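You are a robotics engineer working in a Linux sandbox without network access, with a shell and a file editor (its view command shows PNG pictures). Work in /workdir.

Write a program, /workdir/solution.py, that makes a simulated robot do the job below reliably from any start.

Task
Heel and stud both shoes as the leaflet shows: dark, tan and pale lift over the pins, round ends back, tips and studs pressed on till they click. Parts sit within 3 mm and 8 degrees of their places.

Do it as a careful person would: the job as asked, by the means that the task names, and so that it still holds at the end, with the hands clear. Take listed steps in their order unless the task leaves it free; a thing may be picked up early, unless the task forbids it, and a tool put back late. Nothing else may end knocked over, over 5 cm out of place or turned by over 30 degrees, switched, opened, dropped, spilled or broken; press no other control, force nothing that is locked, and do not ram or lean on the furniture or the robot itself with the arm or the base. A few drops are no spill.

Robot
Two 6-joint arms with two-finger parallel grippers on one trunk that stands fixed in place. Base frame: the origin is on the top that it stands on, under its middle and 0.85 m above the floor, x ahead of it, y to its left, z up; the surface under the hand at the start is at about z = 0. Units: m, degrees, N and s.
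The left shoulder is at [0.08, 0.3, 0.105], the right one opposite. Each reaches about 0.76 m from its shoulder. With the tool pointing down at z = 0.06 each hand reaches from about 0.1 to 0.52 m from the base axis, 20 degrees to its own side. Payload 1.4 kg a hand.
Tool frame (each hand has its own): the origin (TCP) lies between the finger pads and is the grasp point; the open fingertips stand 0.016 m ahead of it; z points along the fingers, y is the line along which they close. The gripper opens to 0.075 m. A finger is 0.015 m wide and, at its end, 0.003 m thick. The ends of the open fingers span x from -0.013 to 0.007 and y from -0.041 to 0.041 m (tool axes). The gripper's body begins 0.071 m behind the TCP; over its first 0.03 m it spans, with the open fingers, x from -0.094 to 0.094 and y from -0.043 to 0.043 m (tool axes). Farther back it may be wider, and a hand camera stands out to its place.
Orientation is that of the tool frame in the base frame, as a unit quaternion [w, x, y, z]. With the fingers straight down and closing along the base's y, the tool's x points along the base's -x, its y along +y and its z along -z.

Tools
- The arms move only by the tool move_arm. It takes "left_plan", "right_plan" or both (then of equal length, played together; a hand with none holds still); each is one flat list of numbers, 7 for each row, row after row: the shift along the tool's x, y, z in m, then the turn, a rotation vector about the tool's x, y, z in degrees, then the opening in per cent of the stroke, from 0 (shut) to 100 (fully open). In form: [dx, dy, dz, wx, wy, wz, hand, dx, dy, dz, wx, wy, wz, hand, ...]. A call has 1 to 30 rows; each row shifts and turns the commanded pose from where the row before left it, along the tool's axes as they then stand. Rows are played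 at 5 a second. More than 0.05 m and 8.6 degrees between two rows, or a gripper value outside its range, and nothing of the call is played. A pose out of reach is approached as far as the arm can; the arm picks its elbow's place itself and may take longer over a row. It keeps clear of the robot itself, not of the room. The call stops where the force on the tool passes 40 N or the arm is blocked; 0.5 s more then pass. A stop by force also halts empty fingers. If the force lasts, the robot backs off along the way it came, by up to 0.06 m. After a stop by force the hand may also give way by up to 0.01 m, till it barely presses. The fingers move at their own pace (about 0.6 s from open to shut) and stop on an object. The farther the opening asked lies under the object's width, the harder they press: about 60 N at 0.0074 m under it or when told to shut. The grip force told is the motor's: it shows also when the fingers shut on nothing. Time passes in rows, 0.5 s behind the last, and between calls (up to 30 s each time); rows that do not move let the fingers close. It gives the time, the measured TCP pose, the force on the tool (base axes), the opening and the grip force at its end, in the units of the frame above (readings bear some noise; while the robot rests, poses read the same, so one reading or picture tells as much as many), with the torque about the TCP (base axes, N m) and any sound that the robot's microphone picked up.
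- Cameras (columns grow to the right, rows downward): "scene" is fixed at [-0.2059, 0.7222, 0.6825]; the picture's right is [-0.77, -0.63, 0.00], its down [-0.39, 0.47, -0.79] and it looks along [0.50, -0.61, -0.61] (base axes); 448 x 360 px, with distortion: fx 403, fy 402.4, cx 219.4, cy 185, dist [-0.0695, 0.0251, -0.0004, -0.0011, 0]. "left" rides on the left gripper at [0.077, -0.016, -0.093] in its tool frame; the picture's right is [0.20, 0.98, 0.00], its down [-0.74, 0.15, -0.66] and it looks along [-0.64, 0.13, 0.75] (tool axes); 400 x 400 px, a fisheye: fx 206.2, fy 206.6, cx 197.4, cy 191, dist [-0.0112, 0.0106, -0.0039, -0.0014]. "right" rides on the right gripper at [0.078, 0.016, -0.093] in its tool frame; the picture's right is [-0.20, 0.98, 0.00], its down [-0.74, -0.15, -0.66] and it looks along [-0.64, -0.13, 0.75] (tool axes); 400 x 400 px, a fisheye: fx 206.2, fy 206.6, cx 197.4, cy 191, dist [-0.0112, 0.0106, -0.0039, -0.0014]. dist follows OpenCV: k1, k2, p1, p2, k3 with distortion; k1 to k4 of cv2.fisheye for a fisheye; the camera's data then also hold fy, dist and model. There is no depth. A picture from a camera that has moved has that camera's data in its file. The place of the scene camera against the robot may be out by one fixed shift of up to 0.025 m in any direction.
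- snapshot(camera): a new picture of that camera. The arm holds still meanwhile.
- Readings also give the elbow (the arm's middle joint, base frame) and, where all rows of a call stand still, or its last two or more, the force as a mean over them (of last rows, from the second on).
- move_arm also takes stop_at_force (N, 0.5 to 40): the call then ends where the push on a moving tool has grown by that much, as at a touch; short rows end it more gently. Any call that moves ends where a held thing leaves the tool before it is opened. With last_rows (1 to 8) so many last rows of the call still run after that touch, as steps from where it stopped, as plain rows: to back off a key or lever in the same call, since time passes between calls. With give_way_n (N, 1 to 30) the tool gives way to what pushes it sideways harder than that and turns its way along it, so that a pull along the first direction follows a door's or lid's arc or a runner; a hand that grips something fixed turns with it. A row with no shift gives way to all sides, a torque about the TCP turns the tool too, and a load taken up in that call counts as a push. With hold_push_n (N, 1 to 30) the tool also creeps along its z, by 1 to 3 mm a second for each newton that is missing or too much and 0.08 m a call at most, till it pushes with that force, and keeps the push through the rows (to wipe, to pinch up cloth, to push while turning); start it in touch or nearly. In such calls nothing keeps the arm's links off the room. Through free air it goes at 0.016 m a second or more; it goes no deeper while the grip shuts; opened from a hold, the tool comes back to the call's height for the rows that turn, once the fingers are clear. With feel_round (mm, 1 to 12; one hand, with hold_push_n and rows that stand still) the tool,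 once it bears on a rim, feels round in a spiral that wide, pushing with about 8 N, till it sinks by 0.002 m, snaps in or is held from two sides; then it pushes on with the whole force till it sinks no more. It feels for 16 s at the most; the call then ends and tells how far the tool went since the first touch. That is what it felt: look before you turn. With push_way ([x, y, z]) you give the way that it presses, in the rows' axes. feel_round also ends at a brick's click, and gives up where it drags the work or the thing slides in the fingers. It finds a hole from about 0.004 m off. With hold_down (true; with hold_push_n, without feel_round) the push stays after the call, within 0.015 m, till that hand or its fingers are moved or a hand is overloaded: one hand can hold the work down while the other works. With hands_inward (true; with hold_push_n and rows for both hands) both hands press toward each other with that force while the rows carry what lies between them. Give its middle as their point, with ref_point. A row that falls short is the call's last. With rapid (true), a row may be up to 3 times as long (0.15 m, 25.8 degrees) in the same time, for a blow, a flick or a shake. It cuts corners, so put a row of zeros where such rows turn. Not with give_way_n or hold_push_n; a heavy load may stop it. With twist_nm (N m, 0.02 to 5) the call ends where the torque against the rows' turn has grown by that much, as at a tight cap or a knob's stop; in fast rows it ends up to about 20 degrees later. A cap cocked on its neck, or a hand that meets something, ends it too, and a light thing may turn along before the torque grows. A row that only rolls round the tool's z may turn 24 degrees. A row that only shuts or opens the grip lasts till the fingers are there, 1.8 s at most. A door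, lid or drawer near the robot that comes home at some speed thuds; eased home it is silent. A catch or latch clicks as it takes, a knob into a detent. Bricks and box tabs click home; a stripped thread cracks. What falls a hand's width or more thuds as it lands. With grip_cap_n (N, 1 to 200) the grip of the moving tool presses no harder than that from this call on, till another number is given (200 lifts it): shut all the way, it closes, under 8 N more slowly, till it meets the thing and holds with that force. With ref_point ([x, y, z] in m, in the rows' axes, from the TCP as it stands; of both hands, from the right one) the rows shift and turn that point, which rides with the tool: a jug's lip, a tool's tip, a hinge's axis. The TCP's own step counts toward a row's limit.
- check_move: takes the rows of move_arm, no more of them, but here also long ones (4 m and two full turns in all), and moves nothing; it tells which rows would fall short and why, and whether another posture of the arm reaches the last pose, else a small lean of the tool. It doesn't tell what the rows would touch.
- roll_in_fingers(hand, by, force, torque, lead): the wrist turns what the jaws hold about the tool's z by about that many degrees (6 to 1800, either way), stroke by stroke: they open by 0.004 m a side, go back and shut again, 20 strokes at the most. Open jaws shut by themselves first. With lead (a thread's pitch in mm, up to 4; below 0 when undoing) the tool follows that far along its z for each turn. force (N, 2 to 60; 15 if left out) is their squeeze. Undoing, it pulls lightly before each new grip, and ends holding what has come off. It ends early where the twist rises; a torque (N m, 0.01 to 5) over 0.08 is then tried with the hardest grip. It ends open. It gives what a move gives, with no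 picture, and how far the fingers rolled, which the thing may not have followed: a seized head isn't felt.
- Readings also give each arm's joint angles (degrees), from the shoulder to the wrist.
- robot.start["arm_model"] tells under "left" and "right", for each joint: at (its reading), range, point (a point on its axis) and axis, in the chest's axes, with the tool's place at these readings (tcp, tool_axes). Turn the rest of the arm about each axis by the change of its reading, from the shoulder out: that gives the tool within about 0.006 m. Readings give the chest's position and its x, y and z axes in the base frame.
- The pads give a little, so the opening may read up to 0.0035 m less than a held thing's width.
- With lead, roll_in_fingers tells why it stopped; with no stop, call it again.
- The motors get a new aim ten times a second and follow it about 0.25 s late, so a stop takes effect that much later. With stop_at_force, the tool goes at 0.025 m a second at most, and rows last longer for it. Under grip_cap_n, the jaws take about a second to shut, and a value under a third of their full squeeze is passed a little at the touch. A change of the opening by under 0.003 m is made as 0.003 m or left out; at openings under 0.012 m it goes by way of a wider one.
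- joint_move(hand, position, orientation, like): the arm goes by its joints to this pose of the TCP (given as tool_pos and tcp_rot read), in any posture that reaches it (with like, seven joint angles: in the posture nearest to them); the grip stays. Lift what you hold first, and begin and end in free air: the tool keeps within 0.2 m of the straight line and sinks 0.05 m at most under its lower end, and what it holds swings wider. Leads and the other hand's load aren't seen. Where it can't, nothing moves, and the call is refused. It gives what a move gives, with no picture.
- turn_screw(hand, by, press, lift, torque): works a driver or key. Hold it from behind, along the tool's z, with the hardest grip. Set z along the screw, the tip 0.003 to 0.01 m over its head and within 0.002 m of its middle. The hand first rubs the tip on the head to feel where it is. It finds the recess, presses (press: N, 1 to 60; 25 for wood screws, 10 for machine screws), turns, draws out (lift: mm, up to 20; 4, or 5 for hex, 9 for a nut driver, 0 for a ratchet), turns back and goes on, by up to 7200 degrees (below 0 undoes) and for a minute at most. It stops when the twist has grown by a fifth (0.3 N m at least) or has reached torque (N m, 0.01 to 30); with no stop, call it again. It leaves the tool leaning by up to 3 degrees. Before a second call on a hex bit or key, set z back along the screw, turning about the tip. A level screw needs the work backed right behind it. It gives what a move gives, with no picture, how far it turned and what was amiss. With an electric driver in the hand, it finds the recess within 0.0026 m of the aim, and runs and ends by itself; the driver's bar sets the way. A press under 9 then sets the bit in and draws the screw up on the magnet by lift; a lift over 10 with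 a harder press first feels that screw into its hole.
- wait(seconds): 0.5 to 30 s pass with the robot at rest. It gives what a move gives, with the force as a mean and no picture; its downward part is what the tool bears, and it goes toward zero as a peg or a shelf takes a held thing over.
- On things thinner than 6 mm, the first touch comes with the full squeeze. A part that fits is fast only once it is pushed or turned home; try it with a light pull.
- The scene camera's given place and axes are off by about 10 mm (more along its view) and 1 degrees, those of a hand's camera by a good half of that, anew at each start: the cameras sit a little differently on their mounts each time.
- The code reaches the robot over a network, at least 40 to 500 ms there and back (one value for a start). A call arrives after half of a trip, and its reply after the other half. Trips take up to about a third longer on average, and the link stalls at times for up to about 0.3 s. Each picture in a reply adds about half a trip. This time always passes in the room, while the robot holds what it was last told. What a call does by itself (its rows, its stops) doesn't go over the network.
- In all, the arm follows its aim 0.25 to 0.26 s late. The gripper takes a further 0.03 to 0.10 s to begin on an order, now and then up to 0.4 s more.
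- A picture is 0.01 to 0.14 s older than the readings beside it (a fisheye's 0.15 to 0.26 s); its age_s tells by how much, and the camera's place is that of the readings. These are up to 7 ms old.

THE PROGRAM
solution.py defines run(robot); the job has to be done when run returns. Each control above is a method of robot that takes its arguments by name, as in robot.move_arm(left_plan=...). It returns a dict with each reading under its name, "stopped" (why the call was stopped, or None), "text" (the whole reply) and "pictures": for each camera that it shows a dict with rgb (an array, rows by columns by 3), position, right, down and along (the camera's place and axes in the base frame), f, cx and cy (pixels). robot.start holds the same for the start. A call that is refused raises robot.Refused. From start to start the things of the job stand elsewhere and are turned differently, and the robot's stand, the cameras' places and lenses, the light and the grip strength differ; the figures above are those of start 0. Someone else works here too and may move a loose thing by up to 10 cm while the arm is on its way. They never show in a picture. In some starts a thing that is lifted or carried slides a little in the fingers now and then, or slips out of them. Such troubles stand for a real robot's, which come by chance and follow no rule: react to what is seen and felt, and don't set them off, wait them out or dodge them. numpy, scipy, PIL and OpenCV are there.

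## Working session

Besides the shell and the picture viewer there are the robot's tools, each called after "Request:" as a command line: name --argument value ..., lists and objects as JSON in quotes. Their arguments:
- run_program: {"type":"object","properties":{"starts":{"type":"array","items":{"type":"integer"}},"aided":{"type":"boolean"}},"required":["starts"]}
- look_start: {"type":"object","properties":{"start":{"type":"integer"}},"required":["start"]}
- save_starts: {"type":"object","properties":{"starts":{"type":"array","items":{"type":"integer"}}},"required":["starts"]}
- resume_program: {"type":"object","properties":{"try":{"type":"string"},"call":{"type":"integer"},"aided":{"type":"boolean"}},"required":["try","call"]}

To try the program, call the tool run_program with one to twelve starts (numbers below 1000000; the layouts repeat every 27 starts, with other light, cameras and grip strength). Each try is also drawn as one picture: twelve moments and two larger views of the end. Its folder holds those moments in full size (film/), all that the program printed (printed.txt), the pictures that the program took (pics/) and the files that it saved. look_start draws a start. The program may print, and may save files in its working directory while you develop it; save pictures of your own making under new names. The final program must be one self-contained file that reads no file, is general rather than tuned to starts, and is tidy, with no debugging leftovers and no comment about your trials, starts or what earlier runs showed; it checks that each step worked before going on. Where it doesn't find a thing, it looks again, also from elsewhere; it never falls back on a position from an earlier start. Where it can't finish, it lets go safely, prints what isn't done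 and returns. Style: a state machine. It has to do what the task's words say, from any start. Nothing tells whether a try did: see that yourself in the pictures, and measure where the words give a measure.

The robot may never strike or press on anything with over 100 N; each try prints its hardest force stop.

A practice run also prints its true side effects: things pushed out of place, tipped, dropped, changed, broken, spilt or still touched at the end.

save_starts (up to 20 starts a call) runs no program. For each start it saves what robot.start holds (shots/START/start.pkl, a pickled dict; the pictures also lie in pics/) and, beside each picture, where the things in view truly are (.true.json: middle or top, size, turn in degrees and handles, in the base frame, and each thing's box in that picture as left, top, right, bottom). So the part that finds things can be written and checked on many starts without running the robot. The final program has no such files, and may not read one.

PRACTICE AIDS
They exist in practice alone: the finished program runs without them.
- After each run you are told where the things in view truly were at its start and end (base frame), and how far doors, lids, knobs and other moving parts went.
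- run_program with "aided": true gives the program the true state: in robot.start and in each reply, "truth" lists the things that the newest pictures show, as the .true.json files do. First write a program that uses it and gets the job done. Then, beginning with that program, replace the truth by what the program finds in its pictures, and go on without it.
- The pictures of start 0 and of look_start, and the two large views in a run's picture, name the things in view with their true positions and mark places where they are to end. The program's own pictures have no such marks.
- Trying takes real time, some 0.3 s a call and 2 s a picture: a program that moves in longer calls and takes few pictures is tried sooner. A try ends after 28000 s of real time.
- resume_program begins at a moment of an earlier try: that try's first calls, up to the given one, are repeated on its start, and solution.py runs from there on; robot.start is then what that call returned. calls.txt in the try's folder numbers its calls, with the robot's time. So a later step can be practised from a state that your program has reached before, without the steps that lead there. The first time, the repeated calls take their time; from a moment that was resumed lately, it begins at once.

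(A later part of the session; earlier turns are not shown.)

```bash
cd /workdir && ls && cat build.sh && wc -l src/* && diff -r src tmp/src_037 && echo same
```

```text
__pycache__
build.sh
calls.py
dev
last.sh
lg.sh
mk.sh
mode.sh
pics
runs
score.py
seq.py
sheet.py
shots
solution.py
src
start0
summ.py
tmp
up.py
#!/bin/bash
# ./build.sh            -> clean solution.py ; ./build.sh dev/hook.py [more] -> practice build
cd /workdir; cat src/*.py "$@" > solution.py; python3 -m py_compile solution.py
   102 src/a_geometry.py
   100 src/b_chain.py
   136 src/c_view.py
   166 src/d_shapes.py
   105 src/e_align.py
   111 src/f_belief.py
   219 src/g_find.py
   218 src/h_arm.py
   349 src/i_bench.py
   591 src/j_work.py
   450 src/k_job.py
  2547 total
same
```

```bash
cd /workdir && cat src/k_job.py
```

```text
# ---------------------------------------------------------------------------- the job

class Job:
    """The state machine.  Each state is a method that returns the next one.

    At first, and for each arm:  calibrate > survey
    For each place:              choose > reach > close_in > grasp > route > carry > fit > seat > verify > advance
    A part that lies wrongly:    route > turn > choose
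    A check that fails:          search, rethink, forget, back_off, miss, tap, lose, inspect
    A move that is stopped:      recover
    """
    JACK_VIEWS = [([250, 120, 215], -60, 35), ([215, 170, 188], -100, 27), ([205, 70, 212], -15, 34),
                  ([300, 150, 215], -70, 35), ([180, 120, 215], -50, 30)]
    TABLE_VIEWS = [([385, 290, 140], 0, 3), ([290, 300, 145], 50, 3), ([230, 370, 145], 18, 2),
                   ([230, 215, 145], -26, 2), ([190, 410, 125], -20, -3), ([190, 240, 125], 18, -1),
                   ([270, 260, 125], -86, 3), ([400, 230, 165], -40, 10), ([390, 440, 145], 23, 12),
                   ([270, 470, 130], 64, -1), ([170, 470, 145], 57, 3)]
    MISSES = np.array([(0, 0), (0, 0), (0, 0), (1, 0), (0, 0), (0, 0),
                       (-1, 0), (0, 1), (0, 0), (0, -1), (1, 0), (-1, 0)])
    MOST_TRIES, MOST_STOPS, MOST_TIME = 30, 10, 3600

    def __init__(self, robot):
        self.jack = Jack()
        self.todo = self.jack.places()
        self.benches = {side: Bench(Arm(robot, side), self.jack) for side in ('left', 'right')}
        self.side, self.work = 'left', HeelWork(self.benches['left'])
        self.grip, self.doubts = None, []
        self.stop, self.unsure = None, True
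        self.tries = self.searches = self.misses = self.taps = self.clicks = self.stops = 0

    @property
    def arm(self):
        return self.work.arm

    @property
    def bench(self):
        return self.work.bench

    @property
    def shape(self):
        return self.todo[0][0]

    @property
    def fast(self):
        """Whether the part at the next place has clicked and not popped out again, or needs no click."""
        return self.arm.clicks > self.clicks or self.shape not in (TIP, STUD)

    def run(self):
        """Step through the states.  A stopped or refused move leads to `recover`, too many of them to the end."""
        state = self.calibrate
        while state:
            try:
                state = state()
            except (Stopped, self.arm.robot.Refused, ValueError) as stop:
                self.stop = stop if isinstance(stop, Stopped) else Stopped('refused')
                self.stops += 1 if self.stop.struck else 0.4
                spare = self.MOST_STOPS + 5 - self.stops
                state = self.recover if spare > 2 else self.finish if spare > 0 else None
        self.report()

    def calibrate(self):
        """Find the jack, and with it how the arm and its camera differ from their readings."""
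        if not self.sight_jack():
            return self.finish
        return self.survey if self.work.held is None else self.route

    def sight_jack(self):
        """Look at the jack from several sides.  True if at least two pictures agree on it."""
        work, arm, good = self.work, self.arm, 0
        if self.bench.to_jack is None:
            work.see_fingers(arm.look())
        else:
            arm.belief.doubt()
        for view_pose in 2 * self.JACK_VIEWS:
            if not self.bench.travel(work.pose(*view_pose), load=work.load()):
                continue
            view = arm.look()
            if good and work.see_jack(view):
                good += 1
            elif good < 2 and work.find_jack(view):
                good = 1
            else:
                continue
            self.bench.ground.add(view)
            if good == 3:
                break
        self.unsure = good < 2
        if not self.unsure:
            self.bench.mark_known()
        return not self.unsure

    def survey(self):
        """Map the arm's side of the table and list the loose parts there."""
        self.work.part = None
        for view_pose in self.TABLE_VIEWS[3::-1]:
            self.take_stock(self.work.pose(*view_pose))
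        return self.choose

    def inspect(self):
        """A part has got away: see whether it is in its place after all, or lies on the shoes."""
        work = self.work
        if not self.sight_jack():
            return self.finish
        poses, level = work.shoe_views()
        work.levels.add(level)
        for T in poses:
            if not self.bench.travel(T, Hand.STROKE):
                continue
            view = self.arm.look()
            work.see_jack(view)
            if T is poses[0] and work.in_place(view):
                return self.judge(True)
            work.take_stock(view)
            for part in work.askew(view):
                self.bench.enter(part)
        if self.arm.clicks > self.clicks:
            return self.judge(False)
        return self.choose if any(part.on_shoe for part in self.bench.parts) else self.survey

    def take_stock(self, T):
        """List what shows from a pose, or from as near to it as there is room."""
        poses = [shifted(T, [0, self.work.sign * out, up])
                 for out, up in ((0, 0), (15, 0), (30, 5), (45, 10), (60, 10), (0, 20), (-30, 10))]
        lacks = [np.inf if q is None else max(10 - self.bench.gaps(q, Hand.STROKE).min(), 0)
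                 for q in map(self.arm.belief.joints, poses)]
        if min(lacks) > 12 or not self.bench.travel(poses[np.argmin(lacks)], Hand.STROKE):
            return
        view = self.arm.look()
        self.bench.ground.add(view)
        self.bench.ground.rebuild(self.bench.parts)
        self.work.take_stock(view)
        self.bench.ground.rebuild(self.bench.parts)

    def search(self):
        """No part for the next place is known: look from elsewhere, on the shoes, and with the other arm."""
        views = self.TABLE_VIEWS + self.JACK_VIEWS
        rounds, view = divmod(self.searches, len(views) + 2)
        self.searches += 1
        if view < len(views):
            self.take_stock(self.work.pose(*views[view]))
        elif view == len(views):
            return self.inspect
        elif rounds < 2:
            self.side = 'left' if self.side == 'right' else 'right'
        else:
            return self.finish
        return self.choose

    def change_over(self):
        """Go on with the other arm, or with the other kind of part."""
        if self.side != self.arm.side:
            self.bench.park()
        self.work = (StudWork if self.shape is STUD else HeelWork)(self.benches[self.side])
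        self.clicks, self.unsure = self.arm.clicks, True
        return self.calibrate

    def choose(self):
        """Pick the part for the next place that is easiest to take."""
        work = self.work
        work.part = None
        if self.tries >= self.MOST_TRIES or self.stops >= self.MOST_STOPS or self.arm.clock > self.MOST_TIME:
            return self.finish
        if self.side != self.arm.side or self.shape not in work.SHAPES:
            return self.change_over
        if self.unsure:
            return self.calibrate
        work.prepare(*self.todo[0])
        ranked = []
        for part in self.bench.parts:
            credible = part.low and (part.plain or self.searches > 3 and self.bench.flanked(part))
            if part.shape is self.shape and credible and part.failures < 3 + self.searches / 2:
                doubt = 40 * part.failures + 60 * (part.seen < 2) - 200 * part.on_shoe
                ranked += [(cost + doubt, part) for cost, _ in islice(work.plan(part, False), 1)]
        if not ranked:
            return self.search
        work.part = min(ranked, key=lambda pair: pair[0])[1]
        return self.reach

    def reach(self):
        """Settle on a grip, go over the part and look whether it is still as known."""
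        work, arm, part = self.work, self.arm, self.work.part
        self.grip, self.tries = None, self.tries + 1
        inward = unit((arm.chain.base - part.middle) * [1, 1, 0])
        for _, grip in islice(work.plan(part), 30):
            T, held = work.grip_pose(part, grip)
            if arm.allows([shifted(T, 55 * UP), T, shifted(T, 4 * inward - 6 * UP)]):
                self.grip = grip
                break
        if self.grip is None:
            part.failures += 2
            return self.choose
        if not self.bench.travel(shifted(T, 55 * UP), work.opening(part.shape, held)):
            return self.back_off
        view = arm.look()
        work.take_stock(view)
        work.track(part)
        if not work.find(part, view):
            return self.forget
        self.bench.enter(part)
        return self.close_in if self.grip_suits(held) else self.rethink

    def grip_suits(self, planned):
        """Whether the grip still fits the part.  One that keeps looking different is taken as it lies."""
        work, part = self.work, self.work.part
        T, held = work.grip_pose(part, self.grip)
        alike = angle((inv(T) @ part.T)[:3, 2], planned[:3, 2]) < 20 and angle(held[:3, 2], planned[:3, 2]) < 9
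        return (alike or part.failures > 3) and work.grip_cost(part, self.grip) < work.HARD

    def rethink(self):
        """The part lies otherwise than was thought."""
        self.work.part.failures += 0.7
        return self.choose

    def forget(self):
        """The part is not where it was: drop it from the list."""
        self.bench.parts = [part for part in self.bench.parts if part is not self.work.part]
        return self.choose

    def close_in(self):
        """Come down on the part in steps, correcting by a picture after each."""
        work, arm, part = self.work, self.arm, self.work.part
        planned = work.grip_pose(part, self.grip)[1]
        aside = work.way_in(part, self.grip)
        for height, pace in ((18, 10), (0, 4), (0, 2), (0, 2), (0, 2)):
            if pace == 4 and aside.any():
                arm.steer(shifted(work.grip_pose(part, self.grip)[0], aside), pace)
            T = shifted(work.grip_pose(part, self.grip)[0], height * UP + aside * (height > 0))
            arm.steer(T, pace)
            if length((arm.tool - T)[:3, 3]) > max(9, work.leeway(part) + 3):
                return self.back_off
            found = work.find(part, arm.look())
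            if height and not found:
                return self.back_off
            if not self.grip_suits(planned):
                arm.rise(30)
                return self.rethink
            if height:
                work.settle(part)
            off = difference(arm.tool, work.grip_pose(part, self.grip)[0])
            if not height and (not found or -2 < off[2] < 1 and length(off[:2]) < 2):
                break
        slack, leeway = min(part.failures / 2, 2), work.leeway(part)
        near = length(off[:2]) < max(3, leeway / 2) + slack + length(aside) / 5 and -4 < off[2] < leeway + slack
        return self.grasp if near else self.back_off

    def back_off(self):
        """This grip does not work: something is in the hand's way, or the fingers shut on nothing."""
        part = self.work.part
        part.failures += 1
        part.bad_grips.append(self.grip)
        if length(self.arm.tool[:3, 3] - part.middle) < 45:
            self.arm.rise(30)
        return self.choose

    def grasp(self):
        """Shut the fingers, lift the part and check that it came along."""
        work, arm, part = self.work, self.arm, self.work.part
        held = inv(arm.tool) @ part.T
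        work.held = pose(work.grip_pose(part, self.grip)[1][:3, :3], held[:3, 3])
        work.held[1, 3] -= apply(work.held, part.shape.middle)[1]
        work.tracked = None
        arm.fingers(0, grip_cap_n=work.SQUEEZE)
        if not work.grips_part():
            arm.fingers(work.opening(part.shape, work.held))
            work.held, part.evidence, part.ceiling = None, 0, part.T[2, 3] - 2
            return self.back_off
        self.bench.strike(part)
        arm.rise(30, 8)
        return self.route

    def route(self):
        """Decide, from how the part sits in the fingers, whether it can be fitted so."""
        work = self.work
        if not work.measure(self.arm.look()):
            return self.lose
        if self.stops >= self.MOST_STOPS:
            return self.turn
        if self.unsure:
            return self.calibrate
        return self.carry if work.ready(work.held) else self.turn

    def turn(self):
        """Lay the part down so that the next grip is a better one."""
        work, arm, part = self.work, self.arm, self.work.part
        for _, T, settled in work.ways_down(part, work.held)[:10] + [(0, part.T @ inv(work.held), part.T)]:
            over = shifted(T, 25 * UP)
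            if (settled is part.T or arm.allows([over, T])) and self.bench.travel(over, load=work.load()):
                break
        else:
            raise Stopped('no way to lay the part down')
        if not work.measure(arm.look()):
            return self.lose
        arm.steer(shifted(T, UP * (work.bottom(part.shape, settled) - work.bottom(part.shape, T @ work.held) - 2)), 4)
        settled = shifted(settled, (arm.tool @ work.held - settled)[:3, 3] * [1, 1, 0])
        arm.fingers(work.opening(part.shape, work.held))
        work.lay(part, settled)
        arm.rise(30, 10)
        work.track(part)
        work.locate(part, arm.look())
        return self.choose

    def carry(self):
        """Bring the part over its place, and check that it still sits well in the fingers."""
        work = self.work
        if not self.bench.travel(work.hover(16) @ inv(work.held), load=work.load()):
            self.tries += 1
            return self.turn
        self.taps, self.clicks = 0, self.arm.clicks
        return self.fit if work.check() else self.route

    def fit(self):
        """Get the part onto its pins or into its hole, aiming a little differently after a miss."""
        work, arm = self.work, self.arm
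        went_on = work.thread(self.MISSES[self.misses % len(self.MISSES)] * work.MISS)
        if not work.grips_part():
            return self.lose
        return self.seat if went_on or arm.clicks > self.clicks else self.miss

    def miss(self):
        """The part has not gone on: lift it for another try, or for another grip."""
        work, arm = self.work, self.arm
        self.misses += 1
        arm.rise(max((work.hover(14) - arm.tool @ work.held)[2, 3], 0), 6)
        arm.anchor()
        if not work.measure(arm.look()):
            return self.lose
        if self.misses % 4 == 0 or not work.ready(work.held, 3):
            return self.turn
        return self.calibrate if self.misses % 4 == 2 else self.fit

    def seat(self):
        """Press a tip or stud home, and let go."""
        work, arm = self.work, self.arm
        if not self.fast:
            arm.press(work.held[:3, 3], work.firmness())
        if not self.fast and self.shape is TIP and self.misses < 6:
            return self.miss
        arm.fingers(work.width(self.shape, work.held) + 9)
        work.held = None
        arm.rise(25, 8)
        arm.anchor()
        return self.verify

    def verify(self):
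        """Check by a picture that the part is in its place, and by its click that it is fast."""
        work, arm = self.work, self.arm
        if length((arm.tool - work.target)[:3, 3]) > 90:
            return self.inspect
        view = arm.look()
        work.see_jack(view)
        return self.judge(True) if work.in_place(view) else self.inspect

    def judge(self, there):
        """The state that follows when the part has been seen in its place, or only been heard."""
        if not self.fast and self.taps < 3:
            return self.tap
        if not (there and self.fast):
            self.doubts.append(self.name(self.todo[0]))
        return self.advance

    def tap(self):
        """Press on the part with the shut fingertips."""
        work, arm = self.work, self.arm
        self.taps += 1
        top, heading, lean = work.tap_pose()
        at = Hand.CORNERS[0] - X
        arm.steer(tool_pose(top + 16 * UP, heading, lean, at), 10)
        arm.anchor()
        if apply(arm.tool, at)[2] < top[2] + 5:
            arm.rise(20)
            return self.verify
        arm.fingers(0)
        work.see_jack(arm.look())
        arm.steer(tool_pose(work.tap_pose()[0] - 3 * UP, heading, lean, at), 3)
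        arm.press(at, 28 + 2 * self.taps)
        arm.rise(28, 8, 30)
        return self.verify

    def advance(self):
        """Go on to the next place: the left arm has the heels, the right one the studs."""
        self.jack.fitted.append(self.todo.pop(0))
        self.tries = self.searches = self.misses = self.stops = self.taps = 0
        for part in self.bench.parts:
            part.failures /= 2
        self.clicks, self.work.part = self.arm.clicks, None
        if not self.todo:
            return self.finish
        self.side = 'right' if self.shape is STUD else 'left'
        return self.choose

    def lose(self):
        """The part has left the fingers.  Near its place it may have gone in all the same."""
        work, arm = self.work, self.arm
        opening, work.held = work.width(self.shape, work.held) + 9, None
        arm.fingers(opening)
        arm.rise(20, 8)
        return self.verify

    def recover(self):
        """A move was stopped: get clear, and go on from what the fingers hold."""
        work, arm = self.work, self.arm
        if self.stop.struck:
            self.unsure = True
            arm.retreat(40)
        arm.anchor()
        if self.stop.short:
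            self.bench.park(work.load())
        if work.held is not None:
            return self.route if work.grips_part() else self.lose
        if self.stops >= self.MOST_STOPS or not self.todo:
            return self.finish
        if work.part in self.bench.parts:
            work.part.failures += 1
            work.part.bad_grips += [self.grip] * (self.grip is not None)
        elif work.part is not None:
            return self.verify
        return self.choose

    def finish(self):
        """Set a part that is still held down on what is under it, and take the hand clear."""
        work, arm = self.work, self.arm
        if work.held is not None:
            T, opening = arm.tool @ work.held, work.opening(self.shape, work.held)
            under = T[:3, 3] - np.outer(np.arange(T[2, 3] - 12), UP)
            room = np.r_[self.bench.distance(under) < 5, True].argmax()
            work.held = None
            with suppress(Stopped):
                arm.rise(-room, 8)
            arm.fingers(opening)
            arm.rise(40)
        self.bench.park()

    @staticmethod
    def name(item):
        shape, place = item
        return f"{shape.name} on the {'left' if place[1, 3] > 0 else 'right'} shoe"

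    def report(self):
        if self.doubts:
            print('Not confirmed:', ', '.join(self.doubts))
        if self.todo:
            print('Not done:', ', '.join(self.name(item) for item in self.todo))
        if not self.todo and not self.doubts:
            print('Both shoes are heeled and studded.')


def run(robot):
    Job(robot).run()
```

```bash
cd /workdir && cat src/j_work.py
```

```text
# ---------------------------------------------------------------------------- handling the parts

class Work:
    """What an arm does with its parts.  `held` is the pose in the tool's frame of the part in its fingers."""
    REGRIP, HARD = 30, 400

    def __init__(self, bench):
        self.bench, self.arm, self.jack, self.belief = bench, bench.arm, bench.jack, bench.arm.belief
        self.sign = self.arm.chain.sign
        self.part = self.held = self.tracked = self.shape = self.place = None
        self.levels = {14}

    def pose(self, p, heading, lean):
        """A tool pose given for the left arm, mirrored for the right one."""
        return tool_pose(np.multiply(p, [1, self.sign, 1]), heading * self.sign, lean)

    def prepare(self, shape, place):
        self.shape, self.place = shape, place

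    @property
    def target(self):
        """The pose in the room that the next part is to have."""
        return self.belief.thing(Belief.JACK) @ self.place

    def sight(self, slot, shape, view, share):
        """Fit a shape where it is expected, and learn from the fit if it is a good one."""
        arm = self.arm
        fit = Sighting(view, shape, *self.belief.expect(slot, arm.q, arm.way))
        good = fit.share > share and fit.count >= 12 and fit.surprise < 6
        if good:
            self.belief.learn(slot, arm.q, arm.way, fit.Z, fit.information, fit.pull)
            view.pose = arm.camera
        return good

    def see_fingers(self, view):
        """Learn from the fingers in a picture how the camera sits on its mount."""
        arm, view.free = self.arm, view.open
        Z, covariance = self.belief.expect(None, arm.q, arm.way)
        fits = [Sighting(view, Fingers(arm.opening), shifted(Z, depth * UP), covariance) for depth in range(-24, 25, 8)]
        fit = max(fits, key=lambda fit: fit.share)
        if fit.share > 0.68:
            self.belief.learn(None, arm.q, arm.way, fit.Z, np.linalg.inv(fit.covariance + Fingers.NOISE))

    def mask_load(self, view):
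        if self.held is not None:
            view.free &= ~view.cover(apply(inv(self.belief.mount()) @ self.held, self.shape.corners), 4)

    def see_jack(self, view):
        """Correct the belief by a picture of the jack.  False if it does not show where it is expected."""
        self.mask_load(view)
        for _ in range(2):
            if self.sight(Belief.JACK, self.jack, view, 0.55):
                self.bench.to_jack = inv(self.belief.thing(Belief.JACK))
                return True
            self.belief.loosen(Belief.DRIFT, 3 * Belief.WANDER)
        return False

    def find_jack(self, view):
        """Search a picture for the jack, anywhere on the table in front of the robot."""
        self.mask_load(view)
        guess = pose(p=[255, 30, 0])
        for T in placings(view, self.jack, [moved(guess, [0, 0, 0, 0, 0, yaw]) for yaw in range(-20, 21, 4)],
                          square(108, 4), 3.0)[:4]:
            self.belief.place(Belief.JACK, T, [15, 15, 0.1, 0.05, 0.05, 4])
            if self.sight(Belief.JACK, self.jack, view, 0.65):
                self.bench.to_jack = inv(self.belief.thing(Belief.JACK))
                return True
        return False

    def is_loose(self, part, view):
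        """Whether a part can lie where a picture shows it, and is not one of those that are fitted."""
        at, eye = apply(self.bench.to_jack, [part.middle, view.pose[:3, 3]])
        if any(length(np.cross(apply(T, shape.middle) - eye, unit(at - eye))) < 0.4 * shape.radius + 7
               for shape, T in self.jack.fitted if shape is part.shape):
            return False
        if part.on_shoe:
            return self.jack.distance(at, False) < part.shape.radius + 5
        return not self.jack.hides(at[None], eye, 20)[0]

    def loose_parts(self, view):
        parts = [part for level in self.levels for part in self.detect(TopView(view, level))]
        return [part for part in parts if self.is_loose(part, view)]

    def find(self, part, view):
        """Correct a part's pose by a picture.  False if it is not there."""
        return self.locate(part, view) and (not part.on_shoe or self.is_loose(part, view))

    def askew(self, view):
        """A list with the part that lies over its place without being fitted, if there is one."""
        return []

    def take_stock(self, view):
        """Bring the list of loose parts up to date with a picture."""
        bench, eye = self.bench, view.pose[:3, 3]
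        missed = [part for part in bench.parts if part.shape in self.SHAPES]
        for new in self.loose_parts(view):
            if any(new.overlaps(other) for other in bench.parts if other not in missed):
                continue
            apart = [length(np.cross(old.middle - eye, unit(new.middle - eye))) + 99 * (old.shape is not new.shape)
                     for old in missed]
            if min(apart, default=99) < 0.4 * new.shape.radius + 10:
                old = missed.pop(int(np.argmin(apart)))
                old.confirm(new, eye)
                self.merge(old, new, view)
            else:
                bench.parts.append(new)
        for part in missed:
            around = part.middle + (part.shape.radius + 8) * CIRCLE
            if any(part.overlaps(other) for other in bench.parts if other not in missed):
                part.seen = 0
            elif view.at(around)[1].all() and unit(eye - part.middle)[2] > 0.7:
                part.seen -= 1
        bench.parts = [part for part in bench.parts if part.seen > 0]

    def track(self, part):
        """Let the filter follow this part."""
        if part is self.tracked and length(self.belief.thing(Belief.PART)[:3, 3] - part.T[:3, 3]) < 3:
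            self.belief.loosen(Belief.PART, [1, 1, 0.5, 1, 1, 1])
        else:
            self.belief.place(Belief.PART, part.T, [5, 5, 5, 3, 3, 4])
        self.tracked = part

    def settle(self, part):
        """Use what is known of the height at which a part rests."""

    @staticmethod
    def leeway(part):
        """How far above their aim the fingers may stop and still get a grip.  A stud on its head offers its stem."""
        upright = part.T[2, 2] if part.shape is STUD else 0
        return 2.5 if upright > 0.5 else 10 if upright < -0.8 else 4.5

    def lay(self, part, settled):
        """List the part that the fingers have just let go."""
        part.T, part.seen, part.bad_grips, self.held = settled, 3, [], None
        self.bench.enter(part)

    def grip_cost(self, part, grip):
        """How cramped the hand is in a grip and above it, and how like the grip is to those that have failed."""
        T, held = self.grip_pose(part, grip)
        opening, floor = self.opening(part.shape, held), self.bottom(part.shape, part.T) + 6
        cost = self.bench.cost(T, opening, part, floor)
        if cost < np.inf:
            cost += 3 * self.bench.cost(shifted(T, 50 * UP), opening, part)
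        likeness = [abs(wrapped(grip[0] - bad[0])) / 2 + abs(grip[1] - bad[1]) for bad in part.bad_grips]
        return cost + sum(max(25 - gap, 0) for gap in likeness)

    def way_in(self, part, grip):
        """The level offset at which the fingers come down, to slide in to a part that lies against a thing."""
        T, held = self.grip_pose(part, grip)
        opening, floor = self.opening(part.shape, held), self.bottom(part.shape, part.T) + 6
        offsets = np.outer([0, 8, -8], unit(np.cross(T[:3, 1], UP)))
        costs = [self.bench.cost(shifted(T, offset), opening, part, floor) + 20 * offset.any() for offset in offsets]
        return offsets[np.argmin(costs)]

    def plan(self, part, thorough=True):
        """Yield the grips of a part with what each costs till the part can be fitted, the cheapest first."""
        grips, onward = dict(self.grips(part)), {}
        helds = {grip: self.grip_pose(part, grip)[1] for grip in grips}
        queue = sorted((extra + self.REGRIP * (not self.ready(helds[grip])), 0, grip) for grip, extra in grips.items())
        while queue and queue[0][0] < self.HARD:
            cost, stage, grip = heapq.heappop(queue)
            held = helds[grip]
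            if stage == 0:
                heapq.heappush(queue, (cost + self.grip_cost(part, grip), 1, grip))
            elif stage == 1 and not self.ready(held):
                key = tuple(np.round(self.grip_key(held)))
                if key not in onward:
                    ways = self.ways_down(part, held) if thorough else [(self.stages(held) * self.REGRIP,)]
                    onward[key] = ways[0][0] if ways else np.inf
                heapq.heappush(queue, (cost + onward[key], 2, grip))
            else:
                yield cost, grip

    def ways_down(self, part, held):
        """Cost, tool pose and resulting pose for each way to lay a held part down, the best first."""
        ways, opening = [], self.opening(part.shape, held)
        rim = apply(held, part.shape.rim[::5])
        for spot in self.bench.spots(part):
            radial = bearing(spot - self.arm.chain.base)
            for released, settled, grips, extra in self.lay_downs(part.shape, held, spot, radial):
                T = released @ inv(held)
                cost = extra + self.bench.cost(T, opening, part, spot[2] + 6, rim) + length(spot - part.middle) / 40
                if cost < self.HARD:
                    retakes = (self.grip_pose(Part(part.shape, settled), grip)[0] for grip in grips)
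                    cost += min(self.bench.cost(retake, opening, part, spot[2] + 6) for retake in retakes)
                    ways.append((cost, T, settled))
        return sorted((way for way in ways if way[0] < self.HARD), key=lambda way: way[0])

    def firmness(self):
        """How hard the held part may be pressed.  A stud that is cocked in the fingers could give way with a jerk."""
        return 10 if self.shape is STUD and self.arm.opening > 17.2 else 27

    def load(self):
        return [] if self.held is None else apply(self.held, self.shape.corners[::6])

    def grips_part(self):
        """Whether the fingers stand as far apart as the held part is wide."""
        return self.least_width() - 6 < self.arm.opening < self.width(self.shape, self.held) + 4

    @staticmethod
    def width(shape, held):
        return np.ptp(apply(held, shape.corners)[:, 1])

    def opening(self, shape, held):
        return min(self.width(shape, held) + 17, Hand.STROKE)

    @staticmethod
    def bottom(shape, T):
        points = np.vstack([shape.corners, STEM_END]) if shape is STUD else shape.corners
        return apply(T, points)[:, 2].min()

    def check(self):
        """Look at the held part and the shoes.  False if the part is gone or has turned too far to be fitted."""
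        view = self.arm.look()
        if not self.measure(view):
            return False
        self.see_jack(view)
        return self.ready(self.held, 5)

    def servo(self, aim, near_enough):
        """Bring the held part to aim(), a pose in the room, looking after each move."""
        for _ in range(4):
            self.arm.steer(aim() @ inv(self.held), 4)
            if not self.check():
                return False
            if near_enough(difference(self.arm.tool @ self.held, aim())):
                break
        return True


class HeelWork(Work):
    """The lifts and tips: gripped lengthwise, and slid onto the pins from the arm's own side."""
    SHAPES, SQUEEZE, MISS = HEELS, 30, (1.6, 1.6)

    @staticmethod
    def detect(top):
        return [Part(shape, T) for shape, T in top.heels()]

    @staticmethod
    def merge(old, new, view):
        if length(new.middle - view.pose[:3, 3]) < 280 or length(new.middle - old.middle) > 12:
            old.T = new.T

    def locate(self, part, view):
        """Correct the tracked part's pose by its edges and holes in a picture."""
        if not self.sight(Belief.PART, part.shape, view, 0.6):
            return False
        part.T = self.belief.thing(Belief.PART)
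        return part.shape in (heel_kinds(view, part.T) or HEELS)

    @staticmethod
    def grips(part):
        """Headings and leans of the hand, each with a cost.  Skew grips serve to get a part out of a corner."""
        leans = (20, 0), (27, 3), (10, 4), (0, 12), (-12, 20), (-22, 28), (-31, 36)
        return [((heading + skew, lean), extra + (40 + abs(skew)) * (skew != 0))
                for heading, skew, (lean, extra) in product((-90, 0, 90, 180), range(-30, 31, 15), leans)]

    @staticmethod
    def grip_pose(part, grip):
        """The tool's pose for a grip, and the part's pose in the tool's frame."""
        (heading, lean), shape, T = grip, part.shape, part.T
        if angle(T[:3, 2], UP) < 5:
            T = pose(rot(UP * bearing(T[:3, 0])), T[:3, 3])
        pinch = Hand.pinch(lean, 2.4 if shape is TIP else 3.3)
        held = inv(tool_pose(shape.middle if abs(wrapped(2 * heading)) > 90 else 6 * X, heading, lean, pinch))
        across = apply(held, shape.corners)[:, 1]
        held[1, 3] -= (across.min() + across.max()) / 2
        return T @ inv(held), held

    def ready(self, held, slack=0):
        """Whether a part that is held so can be fitted without another grip."""
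        return self.sign * held[1, 0] > 0.98 and 2 - slack < np.arcsin(-held[0, 2]) / RAD < 32 + slack

    def least_width(self):
        return np.ptp(self.shape.corners[:, :2], axis=0).min()

    @staticmethod
    def grip_key(held):
        return np.r_[2 * held[1, :2], 5 * held[0, 2]]

    @staticmethod
    def stages(held):
        return 0.3

    def lay_downs(self, shape, held, spot, radial):
        """Yield the part's pose as let go and as settled, the grips to take it again, and an extra cost."""
        for yaw in radial + 90 * self.sign + np.arange(-90, 91, 15):
            T = pose(rot(UP * yaw), spot + UP * shape.height / 2 - rot(UP * yaw) @ shape.middle)
            yield T, T, [(-90 * self.sign, 20)], 0

    def measure(self, view):
        """Find the held part in a picture: first where it was, then as if it had slid."""
        to_camera = inv(self.belief.mount())
        turn = np.kron(np.eye(2), to_camera[:3, :3])
        fits = []
        for spread in ([0.6, 0.4, 0.6, 0.5, 1.2, 0.5], [4, 1, 4, 2, 8, 2]):
            covariance = turn @ np.diag(np.square(spread)) @ turn.T
            fits.append(Sighting(view, self.shape, to_camera @ self.held, covariance))
        fit = max(fits, key=lambda fit: fit.share + 0.1 * fit.holes + 0.08 * (fit is fits[0]))
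        if fit.share > 0.6:
            self.held = inv(to_camera) @ fit.Z
        return self.grips_part()

    @property
    def on_pins(self):
        """How far above its place the part stands when it rests on the pins' ends."""
        return Jack.PIN_TOP + self.shape.height / 2 - self.place[2, 3]

    @property
    def above(self):
        return (self.arm.tool @ self.held - self.target)[2, 3]

    def hover(self, height, miss=(0, 0)):
        """The part's pose at a height over the pins' ends."""
        return shifted(self.target, [miss[1], miss[0], self.on_pins + height])

    def thread(self, miss):
        """Lower the part onto the pins, aiming off by `miss`.  True if it went on."""
        arm, tip = self.arm, self.shape is TIP
        if not self.servo(lambda: self.hover(4, miss),
                          lambda off: length(off[:2]) < 0.9 and abs(off[2]) < 2.5 and length(off[3:]) < 2.5):
            return False
        arm.rise(self.on_pins - self.above - (6 if tip else 9), 2.5)
        if self.above > self.on_pins - (2 if tip else 5.5):
            arm.wobble(self.held[:3, 3], 3.5, 2)
        if not tip:
            if self.above > self.on_pins - 4.5:
                return False
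            arm.rise(-self.above - 3, 6)
            if self.above > 2:
                arm.wobble(self.held[:3, 3], 6, 1.5)
        felt = self.above
        if not self.check():
            return False
        off = difference(arm.tool @ self.held, self.target)
        return length(off[:2]) < 3.2 and max(off[2], felt - 1) < (3 if tip else 5) and length(off[3:]) < 8

    def in_place(self, view):
        fit = Sighting(view, self.shape, *in_camera(view, self.target, [1.5, 1.5, 2, 2, 2, 3]))
        off = difference(view.pose @ fit.Z, self.target)
        return self.shape in heel_kinds(view, view.pose @ fit.Z) and length(off[:3]) < 4 and length(off[3:]) < 8

    def askew(self, view):
        guesses = [shifted(self.target, self.on_pins * share * UP) for share in (0.5, 1)]
        fits = [Sighting(view, self.shape, *in_camera(view, T, [4, 4, 3, 10, 10, 10]))
                for T in placings(view, self.shape, guesses, square(14, 2), 1.5)]
        fits = [fit for fit in fits if fit.share > 0.62 and self.shape in heel_kinds(view, view.pose @ fit.Z)]
        return [Part(self.shape, view.pose @ max(fits, key=lambda fit: fit.share).Z)] if fits else []

    def tap_pose(self):
        """The middle of the fitted part's top, and the heading and lean of the hand that presses on it."""
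        return apply(self.target, self.shape.middle + UP * self.shape.height / 2), -90 * self.sign, 12

    def shoe_views(self):
        """Tool poses that show the next place and what lies near it, and the height at which that would lie."""
        return [tool_pose(self.target[:3, 3] * [1, 1, 0] + 195 * UP, -90 * self.sign, 25)], Jack.PIN_TOP + 3


class StudWork(Work):
    """The studs: gripped by the head at a slant, and dragged over the sole till the stem drops into its hole.

    A stud rests on its stem, on stem and rim, on its side or on its head: RESTS are those tilts.
    """
    SHAPES, SQUEEZE, MISS, SLANT = (STUD,), 55, (2.5, 5), 35
    RESTS = np.array([0, 42, 90, 180])
    LEANS = {0: 35, 42: -7, 90: -15, 180: -30}
    TILTS = np.arccos(-Outline.AXES[:, 2]) / RAD
    ODDNESS = np.minimum(np.abs(TILTS[:, None] - RESTS) / 1.5 + [0, 2, 2, 2], 9).min(1)
    least_lean = 28

    def prepare(self, shape, place):
        """Also find the least lean of the hand with which the arm reaches this hole."""
        super().prepare(shape, place)
        hole, ahead = self.mouth()
        postures = ((lean, self.belief.joints(tool_pose(hole + 5 * UP, bearing(ahead), lean, Hand.pinch(35, 3))))
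                    for lean in range(28, 42))
        self.least_lean = next((lean for lean, q in postures if q is not None and q[2] > 36), 42)

    def detect(self, top):
        parts = []
        for outline in top.studs():
            part = Part(STUD, pose(p=outline.centre))
            self.project(part, outline)
            part.plain = part.on_shoe or outline.agreed >= 29
            part.low = part.on_shoe or self.bench.ground.is_open(part.middle)
            part.sightline = part.middle + np.outer([0, 45], outline.toward / outline.toward[2])
            parts.append(part)
        return parts

    def merge(self, old, new, view):
        if new.outline.toward[2] > 0.7 and old is not self.tracked:
            self.project(old, new.outline)

    def orient(self, part, outline):
        """Add an outline to what is known of where a stud's stem points, and give the weights of the axes."""
        trust = np.interp(outline.toward[2], [0.3, 0.7], [4, 18]) * np.clip((outline.agreed - 12) / 20, 0.1, 1)
        news = trust * np.tanh((outline.cost - outline.cost.min()) / trust)
        part.outline, part.evidence = outline, np.minimum(part.evidence - np.min(part.evidence), 14) + news
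        weights = Outline.weights(self.ODDNESS + part.evidence)
        stem = unit(weights @ Outline.AXES)
        tilt = angle(stem, -UP)
        rest = self.RESTS[np.abs(self.RESTS - tilt).argmin()]
        part.T = stud_pose(part.middle, self.tilted(rest if abs(rest - tilt) < 14 else tilt, bearing(stem)))
        return weights

    def project(self, part, outline):
        """Put a stud where its line of sight meets the height at which it rests."""
        centre = self.orient(part, outline) @ outline.centres
        ground = Jack.SOLE if part.on_shoe else 8 * (self.bench.ground.beside(centre)[0] < 0)
        height = part.T[2, 3] - self.bottom(STUD, part.T) + ground
        part.T[:3, 3] = centre + outline.toward * (height - centre[2]) / outline.toward[2]

    @staticmethod
    def tilted(tilt, heading):
        return compass(heading) * np.sin(tilt * RAD) - UP * np.cos(tilt * RAD)

    def lay(self, part, settled):
        turned = np.arccos(np.clip(Outline.AXES @ -settled[:3, 2], -1, 1)) / RAD
        part.evidence = (turned / 12) ** 2 * self.square(self.held)
        super().lay(part, settled)

    def locate(self, part, view):
        """Correct the tracked stud's pose by its outline in a picture."""
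        arm, outline = self.arm, Outline(view, view.pose, part.middle, 7)
        if outline.agreed < 15:
            return False
        centre, information = outline.information(self.orient(part, outline), True)
        seen, turn = inv(view.pose) @ pose(p=centre), view.pose[:3, :3]
        information = turn.T @ information @ turn
        expected, covariance = self.belief.expect(Belief.PART, arm.q, arm.way)
        gap = (seen - expected)[:3, 3]
        moved_off = gap @ np.linalg.solve(covariance[:3, :3] + np.linalg.inv(information), gap) > 16
        self.belief.loosen(Belief.PART, np.r_[np.full(3, 6 if moved_off else 0.15), 0, 0, 0])
        self.belief.learn(Belief.PART, arm.q, arm.way, seen, np.pad(information, (0, 3)))
        part.T[:3, 3] = self.belief.thing(Belief.PART)[:3, 3]
        return True

    def settle(self, part):
        """Use that a stud lies on the table, on the rack's plate, in one of the rack's holes or on a sole."""
        on_plate = np.clip(-self.bench.ground.beside(part.middle)[0] / 10, -1, 1)
        heights = part.T[2, 3] - self.bottom(STUD, part.T) + Jack.SOLE * part.on_shoe + np.array([0, 8, 12, 6])
        oddness = np.array([5, 5, 10, 6]) + on_plate * np.array([5, -5, -5, 0]) + 15 * (heights > part.ceiling)
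        self.belief.rest(heights, [0.7, 0.7, 0.7, 8], oddness)
        part.T[:3, 3], part.ceiling = self.belief.thing(Belief.PART)[:3, 3], np.inf

    def grips(self, part):
        """Headings and leans of the hand, each with a cost.  Skew grips serve to get a stud out of a corner."""
        stem = -part.T[:3, 2]
        tilt = angle(stem, -UP)
        lying = np.sin(tilt * RAD) ** 2
        skews = {bearing(stem) + turn: abs(wrapped(2 * turn)) / 2 * lying for turn in range(0, 360, 12)}
        direct = max(self.SLANT, self.least_lean) - round(tilt)
        leans = {-30, -15, 5, 20, 35, max(direct, -30)}
        return [((heading, lean), (0.6 * skew if skew < 12.5 else 70) + (tilt < 66) * abs(lean - direct) / 4)
                for (heading, skew), lean in product(skews.items(), leans)]

    def grip_pose(self, part, grip):
        """The tool's pose for a grip, and the stud's pose in the tool's frame once the fingers have squared it."""
        heading, lean = grip
        depth = np.interp(angle(part.T[:3, 2], UP), [45, 90], [2.9, 5])
        T = tool_pose(part.middle, heading, lean, Hand.pinch(lean, depth))
        held = inv(T) @ part.T
        return T, stud_pose(held[:3, 3], unit(-held[:3, 2] * [1, not self.square(held), 1]))

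    @staticmethod
    def square(held):
        """Whether the stem is about square to the line along which the fingers close."""
        return abs(held[1, 2]) < 0.35

    def least_width(self):
        return 8.5 if abs(self.slant(self.held)) > 120 else 18 if self.square(self.held) else 10

    @staticmethod
    def slant(held):
        """The angle from the fingers to the stem, toward the camera."""
        return np.arctan2(-held[0, 2], -held[2, 2]) / RAD

    def ready(self, held, slack=0):
        return self.square(held) and self.least_lean - 5 - slack < self.slant(held) < 46 + slack

    def grip_key(self, held):
        return [self.slant(held) / 10]

    def stages(self, held):
        return 1.3 * (abs(self.slant(held)) > 95) + 0.3

    @staticmethod
    def width(shape, held):
        return 18 + 2 * abs(held[1, 2])

    def lay_downs(self, shape, held, spot, radial):
        """Yield the stud's pose as let go and as settled, the grips to take it again, and an extra cost."""
        slant = self.slant(held)
        for tilt, slack, extra in ((0, 4, 5), (42, 16, 0), (90, 24, 1.2 * self.REGRIP), (180, 20, 2.4 * self.REGRIP)):
            for side in (1, -1):
                ideal = wrapped(slant - side * tilt)
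                lean = np.clip(ideal, -20, 38)
                if abs(lean - ideal) > slack or side < 0 and tilt % 180 == 0:
                    continue
                for heading in radial + np.arange(-100, 101, 25):
                    released = tool_pose(spot, heading, lean, held[:3, 3]) @ held
                    released = shifted(released, UP * (spot[2] - self.bottom(shape, released)))
                    onward = radial + np.array([0, 70, -70]) if tilt % 180 == 0 else [heading + 90 - 90 * side]
                    settled = stud_pose(released[:3, 3], self.tilted(tilt, onward[0] + 180))
                    settled = shifted(settled, UP * (spot[2] - self.bottom(shape, settled)))
                    yield released, settled, [(way, self.LEANS[tilt]) for way in onward], extra + abs(lean - ideal) / 3

    def measure(self, view):
        """Find the held stud in a picture: first where it was, then as if it had slid."""
        if not self.square(self.held):
            return self.grips_part()
        outline, prior = Outline(view, self.belief.mount(), self.held[:3, 3], 2), np.diag([1.2, 0.6, 1.2]) ** 2
        if outline.agreed < 13:
            slid = [Outline(view, self.belief.mount(), self.held[:3, 3] + way * UP, 2) for way in (-10, -7, -4, 4)]
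            slid = max(slid, key=lambda other: other.agreed)
            if slid.agreed > max(outline.agreed + 2, 10) and length(slid.plane @ (slid.centre - self.held[:3, 3])) > 3:
                outline, prior = slid, np.diag([4, 0.6, 4]) ** 2
        if outline.agreed >= 9:
            turned = np.arccos(np.clip(Outline.AXES @ -self.held[:3, 2], -1, 1)) / RAD
            cocked = np.minimum((Outline.AXES[:, 1] / 0.06) ** 2, 3 + (Outline.AXES[:, 1] / 0.25) ** 2)
            weights = Outline.weights(outline.cost + np.minimum((turned / 4) ** 2, 4 + turned / 4) + 99 * (turned > 35)
                                      + cocked)
            centre, information = outline.information(weights, False)
            before = np.clip(self.held[:3, 3], [-20, -0.7, -20], [20, 0.7, 20])
            centre = before + np.linalg.solve(information + np.linalg.inv(prior), information @ (centre - before))
            stem = weights @ Outline.AXES
            stem[1] = np.clip(stem[1], -0.3, 0.3) * (abs(stem[1]) > 0.1)
            self.held = stud_pose(centre, unit(stem))
        return self.grips_part()

    def mouth(self):
        """The mouth of the hole, and the level direction from the arm toward it."""
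        hole = apply(self.target, -5 * UP)
        return hole, unit((hole - self.arm.chain.base) * [1, 1, 0])

    def hover(self, height, miss=(0, 0)):
        """The stud's pose with its stem's end just beyond the hole, tilted forward but not to either side."""
        hole, ahead = self.mouth()
        side = np.cross(UP, ahead)
        R = (tool_pose(hole, bearing(ahead), min(self.slant(self.held) + 15, 52)) @ self.held)[:3, :3]
        R = rot(ahead * np.arctan2(R[:, 2] @ side, R[2, 2]) / RAD) @ R
        return pose(R, hole + (5 + miss[1]) * ahead + miss[0] * side + height * UP - R @ STEM_END)

    def thread(self, miss):
        """Drag the tilted stem back over its hole and stand it up.  True if it went in."""
        arm, ahead = self.arm, self.mouth()[1]
        side = np.cross(UP, ahead)
        if not self.servo(lambda: self.hover(7, miss),
                          lambda off: abs(off[:3] @ side) < 1.2 and abs(off[:3] @ ahead) < 2.5 and abs(off[2]) < 5):
            return False
        end, slant = apply(self.held, STEM_END), self.slant(self.held)
        arm.rise(self.mouth()[0][2] - apply(arm.tool, end)[2] - 5, 2.5)
        T, aims = arm.chain.fk(arm.q), []
        for k in range(13):
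            force = -3.5 * UP - 2 * min(1, k / 4) * ahead + 1.5 * np.cos(90 * k * RAD) * side
            aims.append(arm.pushing(arm.chain.ik(shifted(T, -k * ahead), True), end, force))
        arm.play(aims)
        T, aims = arm.chain.fk(arm.q), []
        swing = np.arctan2(arm.tool[:3, 2] @ ahead, -arm.tool[2, 2]) / RAD - max(slant + 2, self.least_lean - 2)
        for k in range(14):
            R = rot(side * swing * np.clip((k - 2) / 10, 0, 1)) @ T[:3, :3]
            force = -6 * UP + (k < 13) * (2 * compass(60 * k) - ahead)
            aims.append(arm.pushing(arm.chain.ik(pose(R, apply(T, end) - R @ end), True), end, force))
        arm.play(aims)
        for again in (True, False):
            if not self.check():
                return False
            off = apply(arm.tool @ self.held, STEM_END) - self.mouth()[0]
            if off[2] < -2.5 and abs(off @ side) < 2.5 and abs(off @ ahead) < 4.5:
                return True
            if not again or length(off[:2]) > 3:
                return False
            arm.wobble(end, 4, 3)

    def in_place(self, view):
        centre = self.target[:3, 3]
        outline = Outline(view, view.pose, centre, 4)
        if outline.agreed < 12:
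            return False
        weights = Outline.weights(outline.cost + (self.TILTS / 6) ** 2)
        return length(np.cross(weights @ outline.centres - centre, outline.toward)) < 3

    def tap_pose(self):
        return apply(self.target, 4.5 * UP), bearing(self.mouth()[1]), max(33, self.least_lean + 2)

    def shoe_views(self):
        spans = np.sign(self.place[1, 3]) * np.array([Jack.SPAN, -Jack.SPAN])
        middles = apply(self.belief.thing(Belief.JACK), [[45, span, 210] for span in spans])
        return [tool_pose(p, bearing(p - self.arm.chain.base), 45) for p in middles], Jack.SOLE + 9
```

```bash
cd /workdir && ./build.sh && wc -l solution.py && awk 'length>120' solution.py | wc -l && grep -n -i -E "truth|open\(|pickle|verbose|debug|trial|TODO:|print\(" solution.py | grep -v "is_open" ; head -30 solution.py; python3 tmp/dry.py 0 2>&1 | tail -4; python3 -m pyflakes solution.py 2>&1 | head
```

```text
2547 solution.py
0
2485:        if not self.todo:
2509:        if self.stops >= self.MOST_STOPS or not self.todo:
2539:            print('Not confirmed:', ', '.join(self.doubts))
2540:        if self.todo:
2541:            print('Not done:', ', '.join(self.name(item) for item in self.todo))
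2543:            print('Both shoes are heeled and studded.')
"""Heel and stud two shoes with a two-armed robot.

The left hand stacks the lifts and tips on the pins, the right hand sets the studs.  Each arm
calibrates itself on the shoes and keeps doing so with every picture.  The job is the state
machine in the class Job.  Lengths are in mm, angles in degrees, forces in N.
"""
import heapq
from contextlib import suppress
from functools import cache
from itertools import islice, product

import cv2
import numpy as np
from scipy.spatial import cKDTree
from scipy.spatial.transform import Rotation

# ---------------------------------------------------------------------------- geometry

X, Y, UP = np.eye(3)
RAD = np.pi / 180


def length(v):
    return np.linalg.norm(v, axis=-1)


def unit(v):
    return np.asarray(v, float) / (length(v)[..., None] + 1e-12)


Not done: dark lift on the left shoe, dark lift on the right shoe, tan lift on the left shoe, tan lift on the right shoe, pale lift on the left shoe, pale lift on the right shoe, tip on the left shoe, tip on the right shoe, stud on the left shoe, stud on the left shoe, stud on the left shoe, stud on the left shoe, stud on the right shoe, stud on the right shoe, stud on the right shoe, stud on the right shoe
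python3.13: No module named pyflakes
```

```bash
cd /workdir && cp solution.py tmp/solution_clean_038.py
```

```text
(no output)
```

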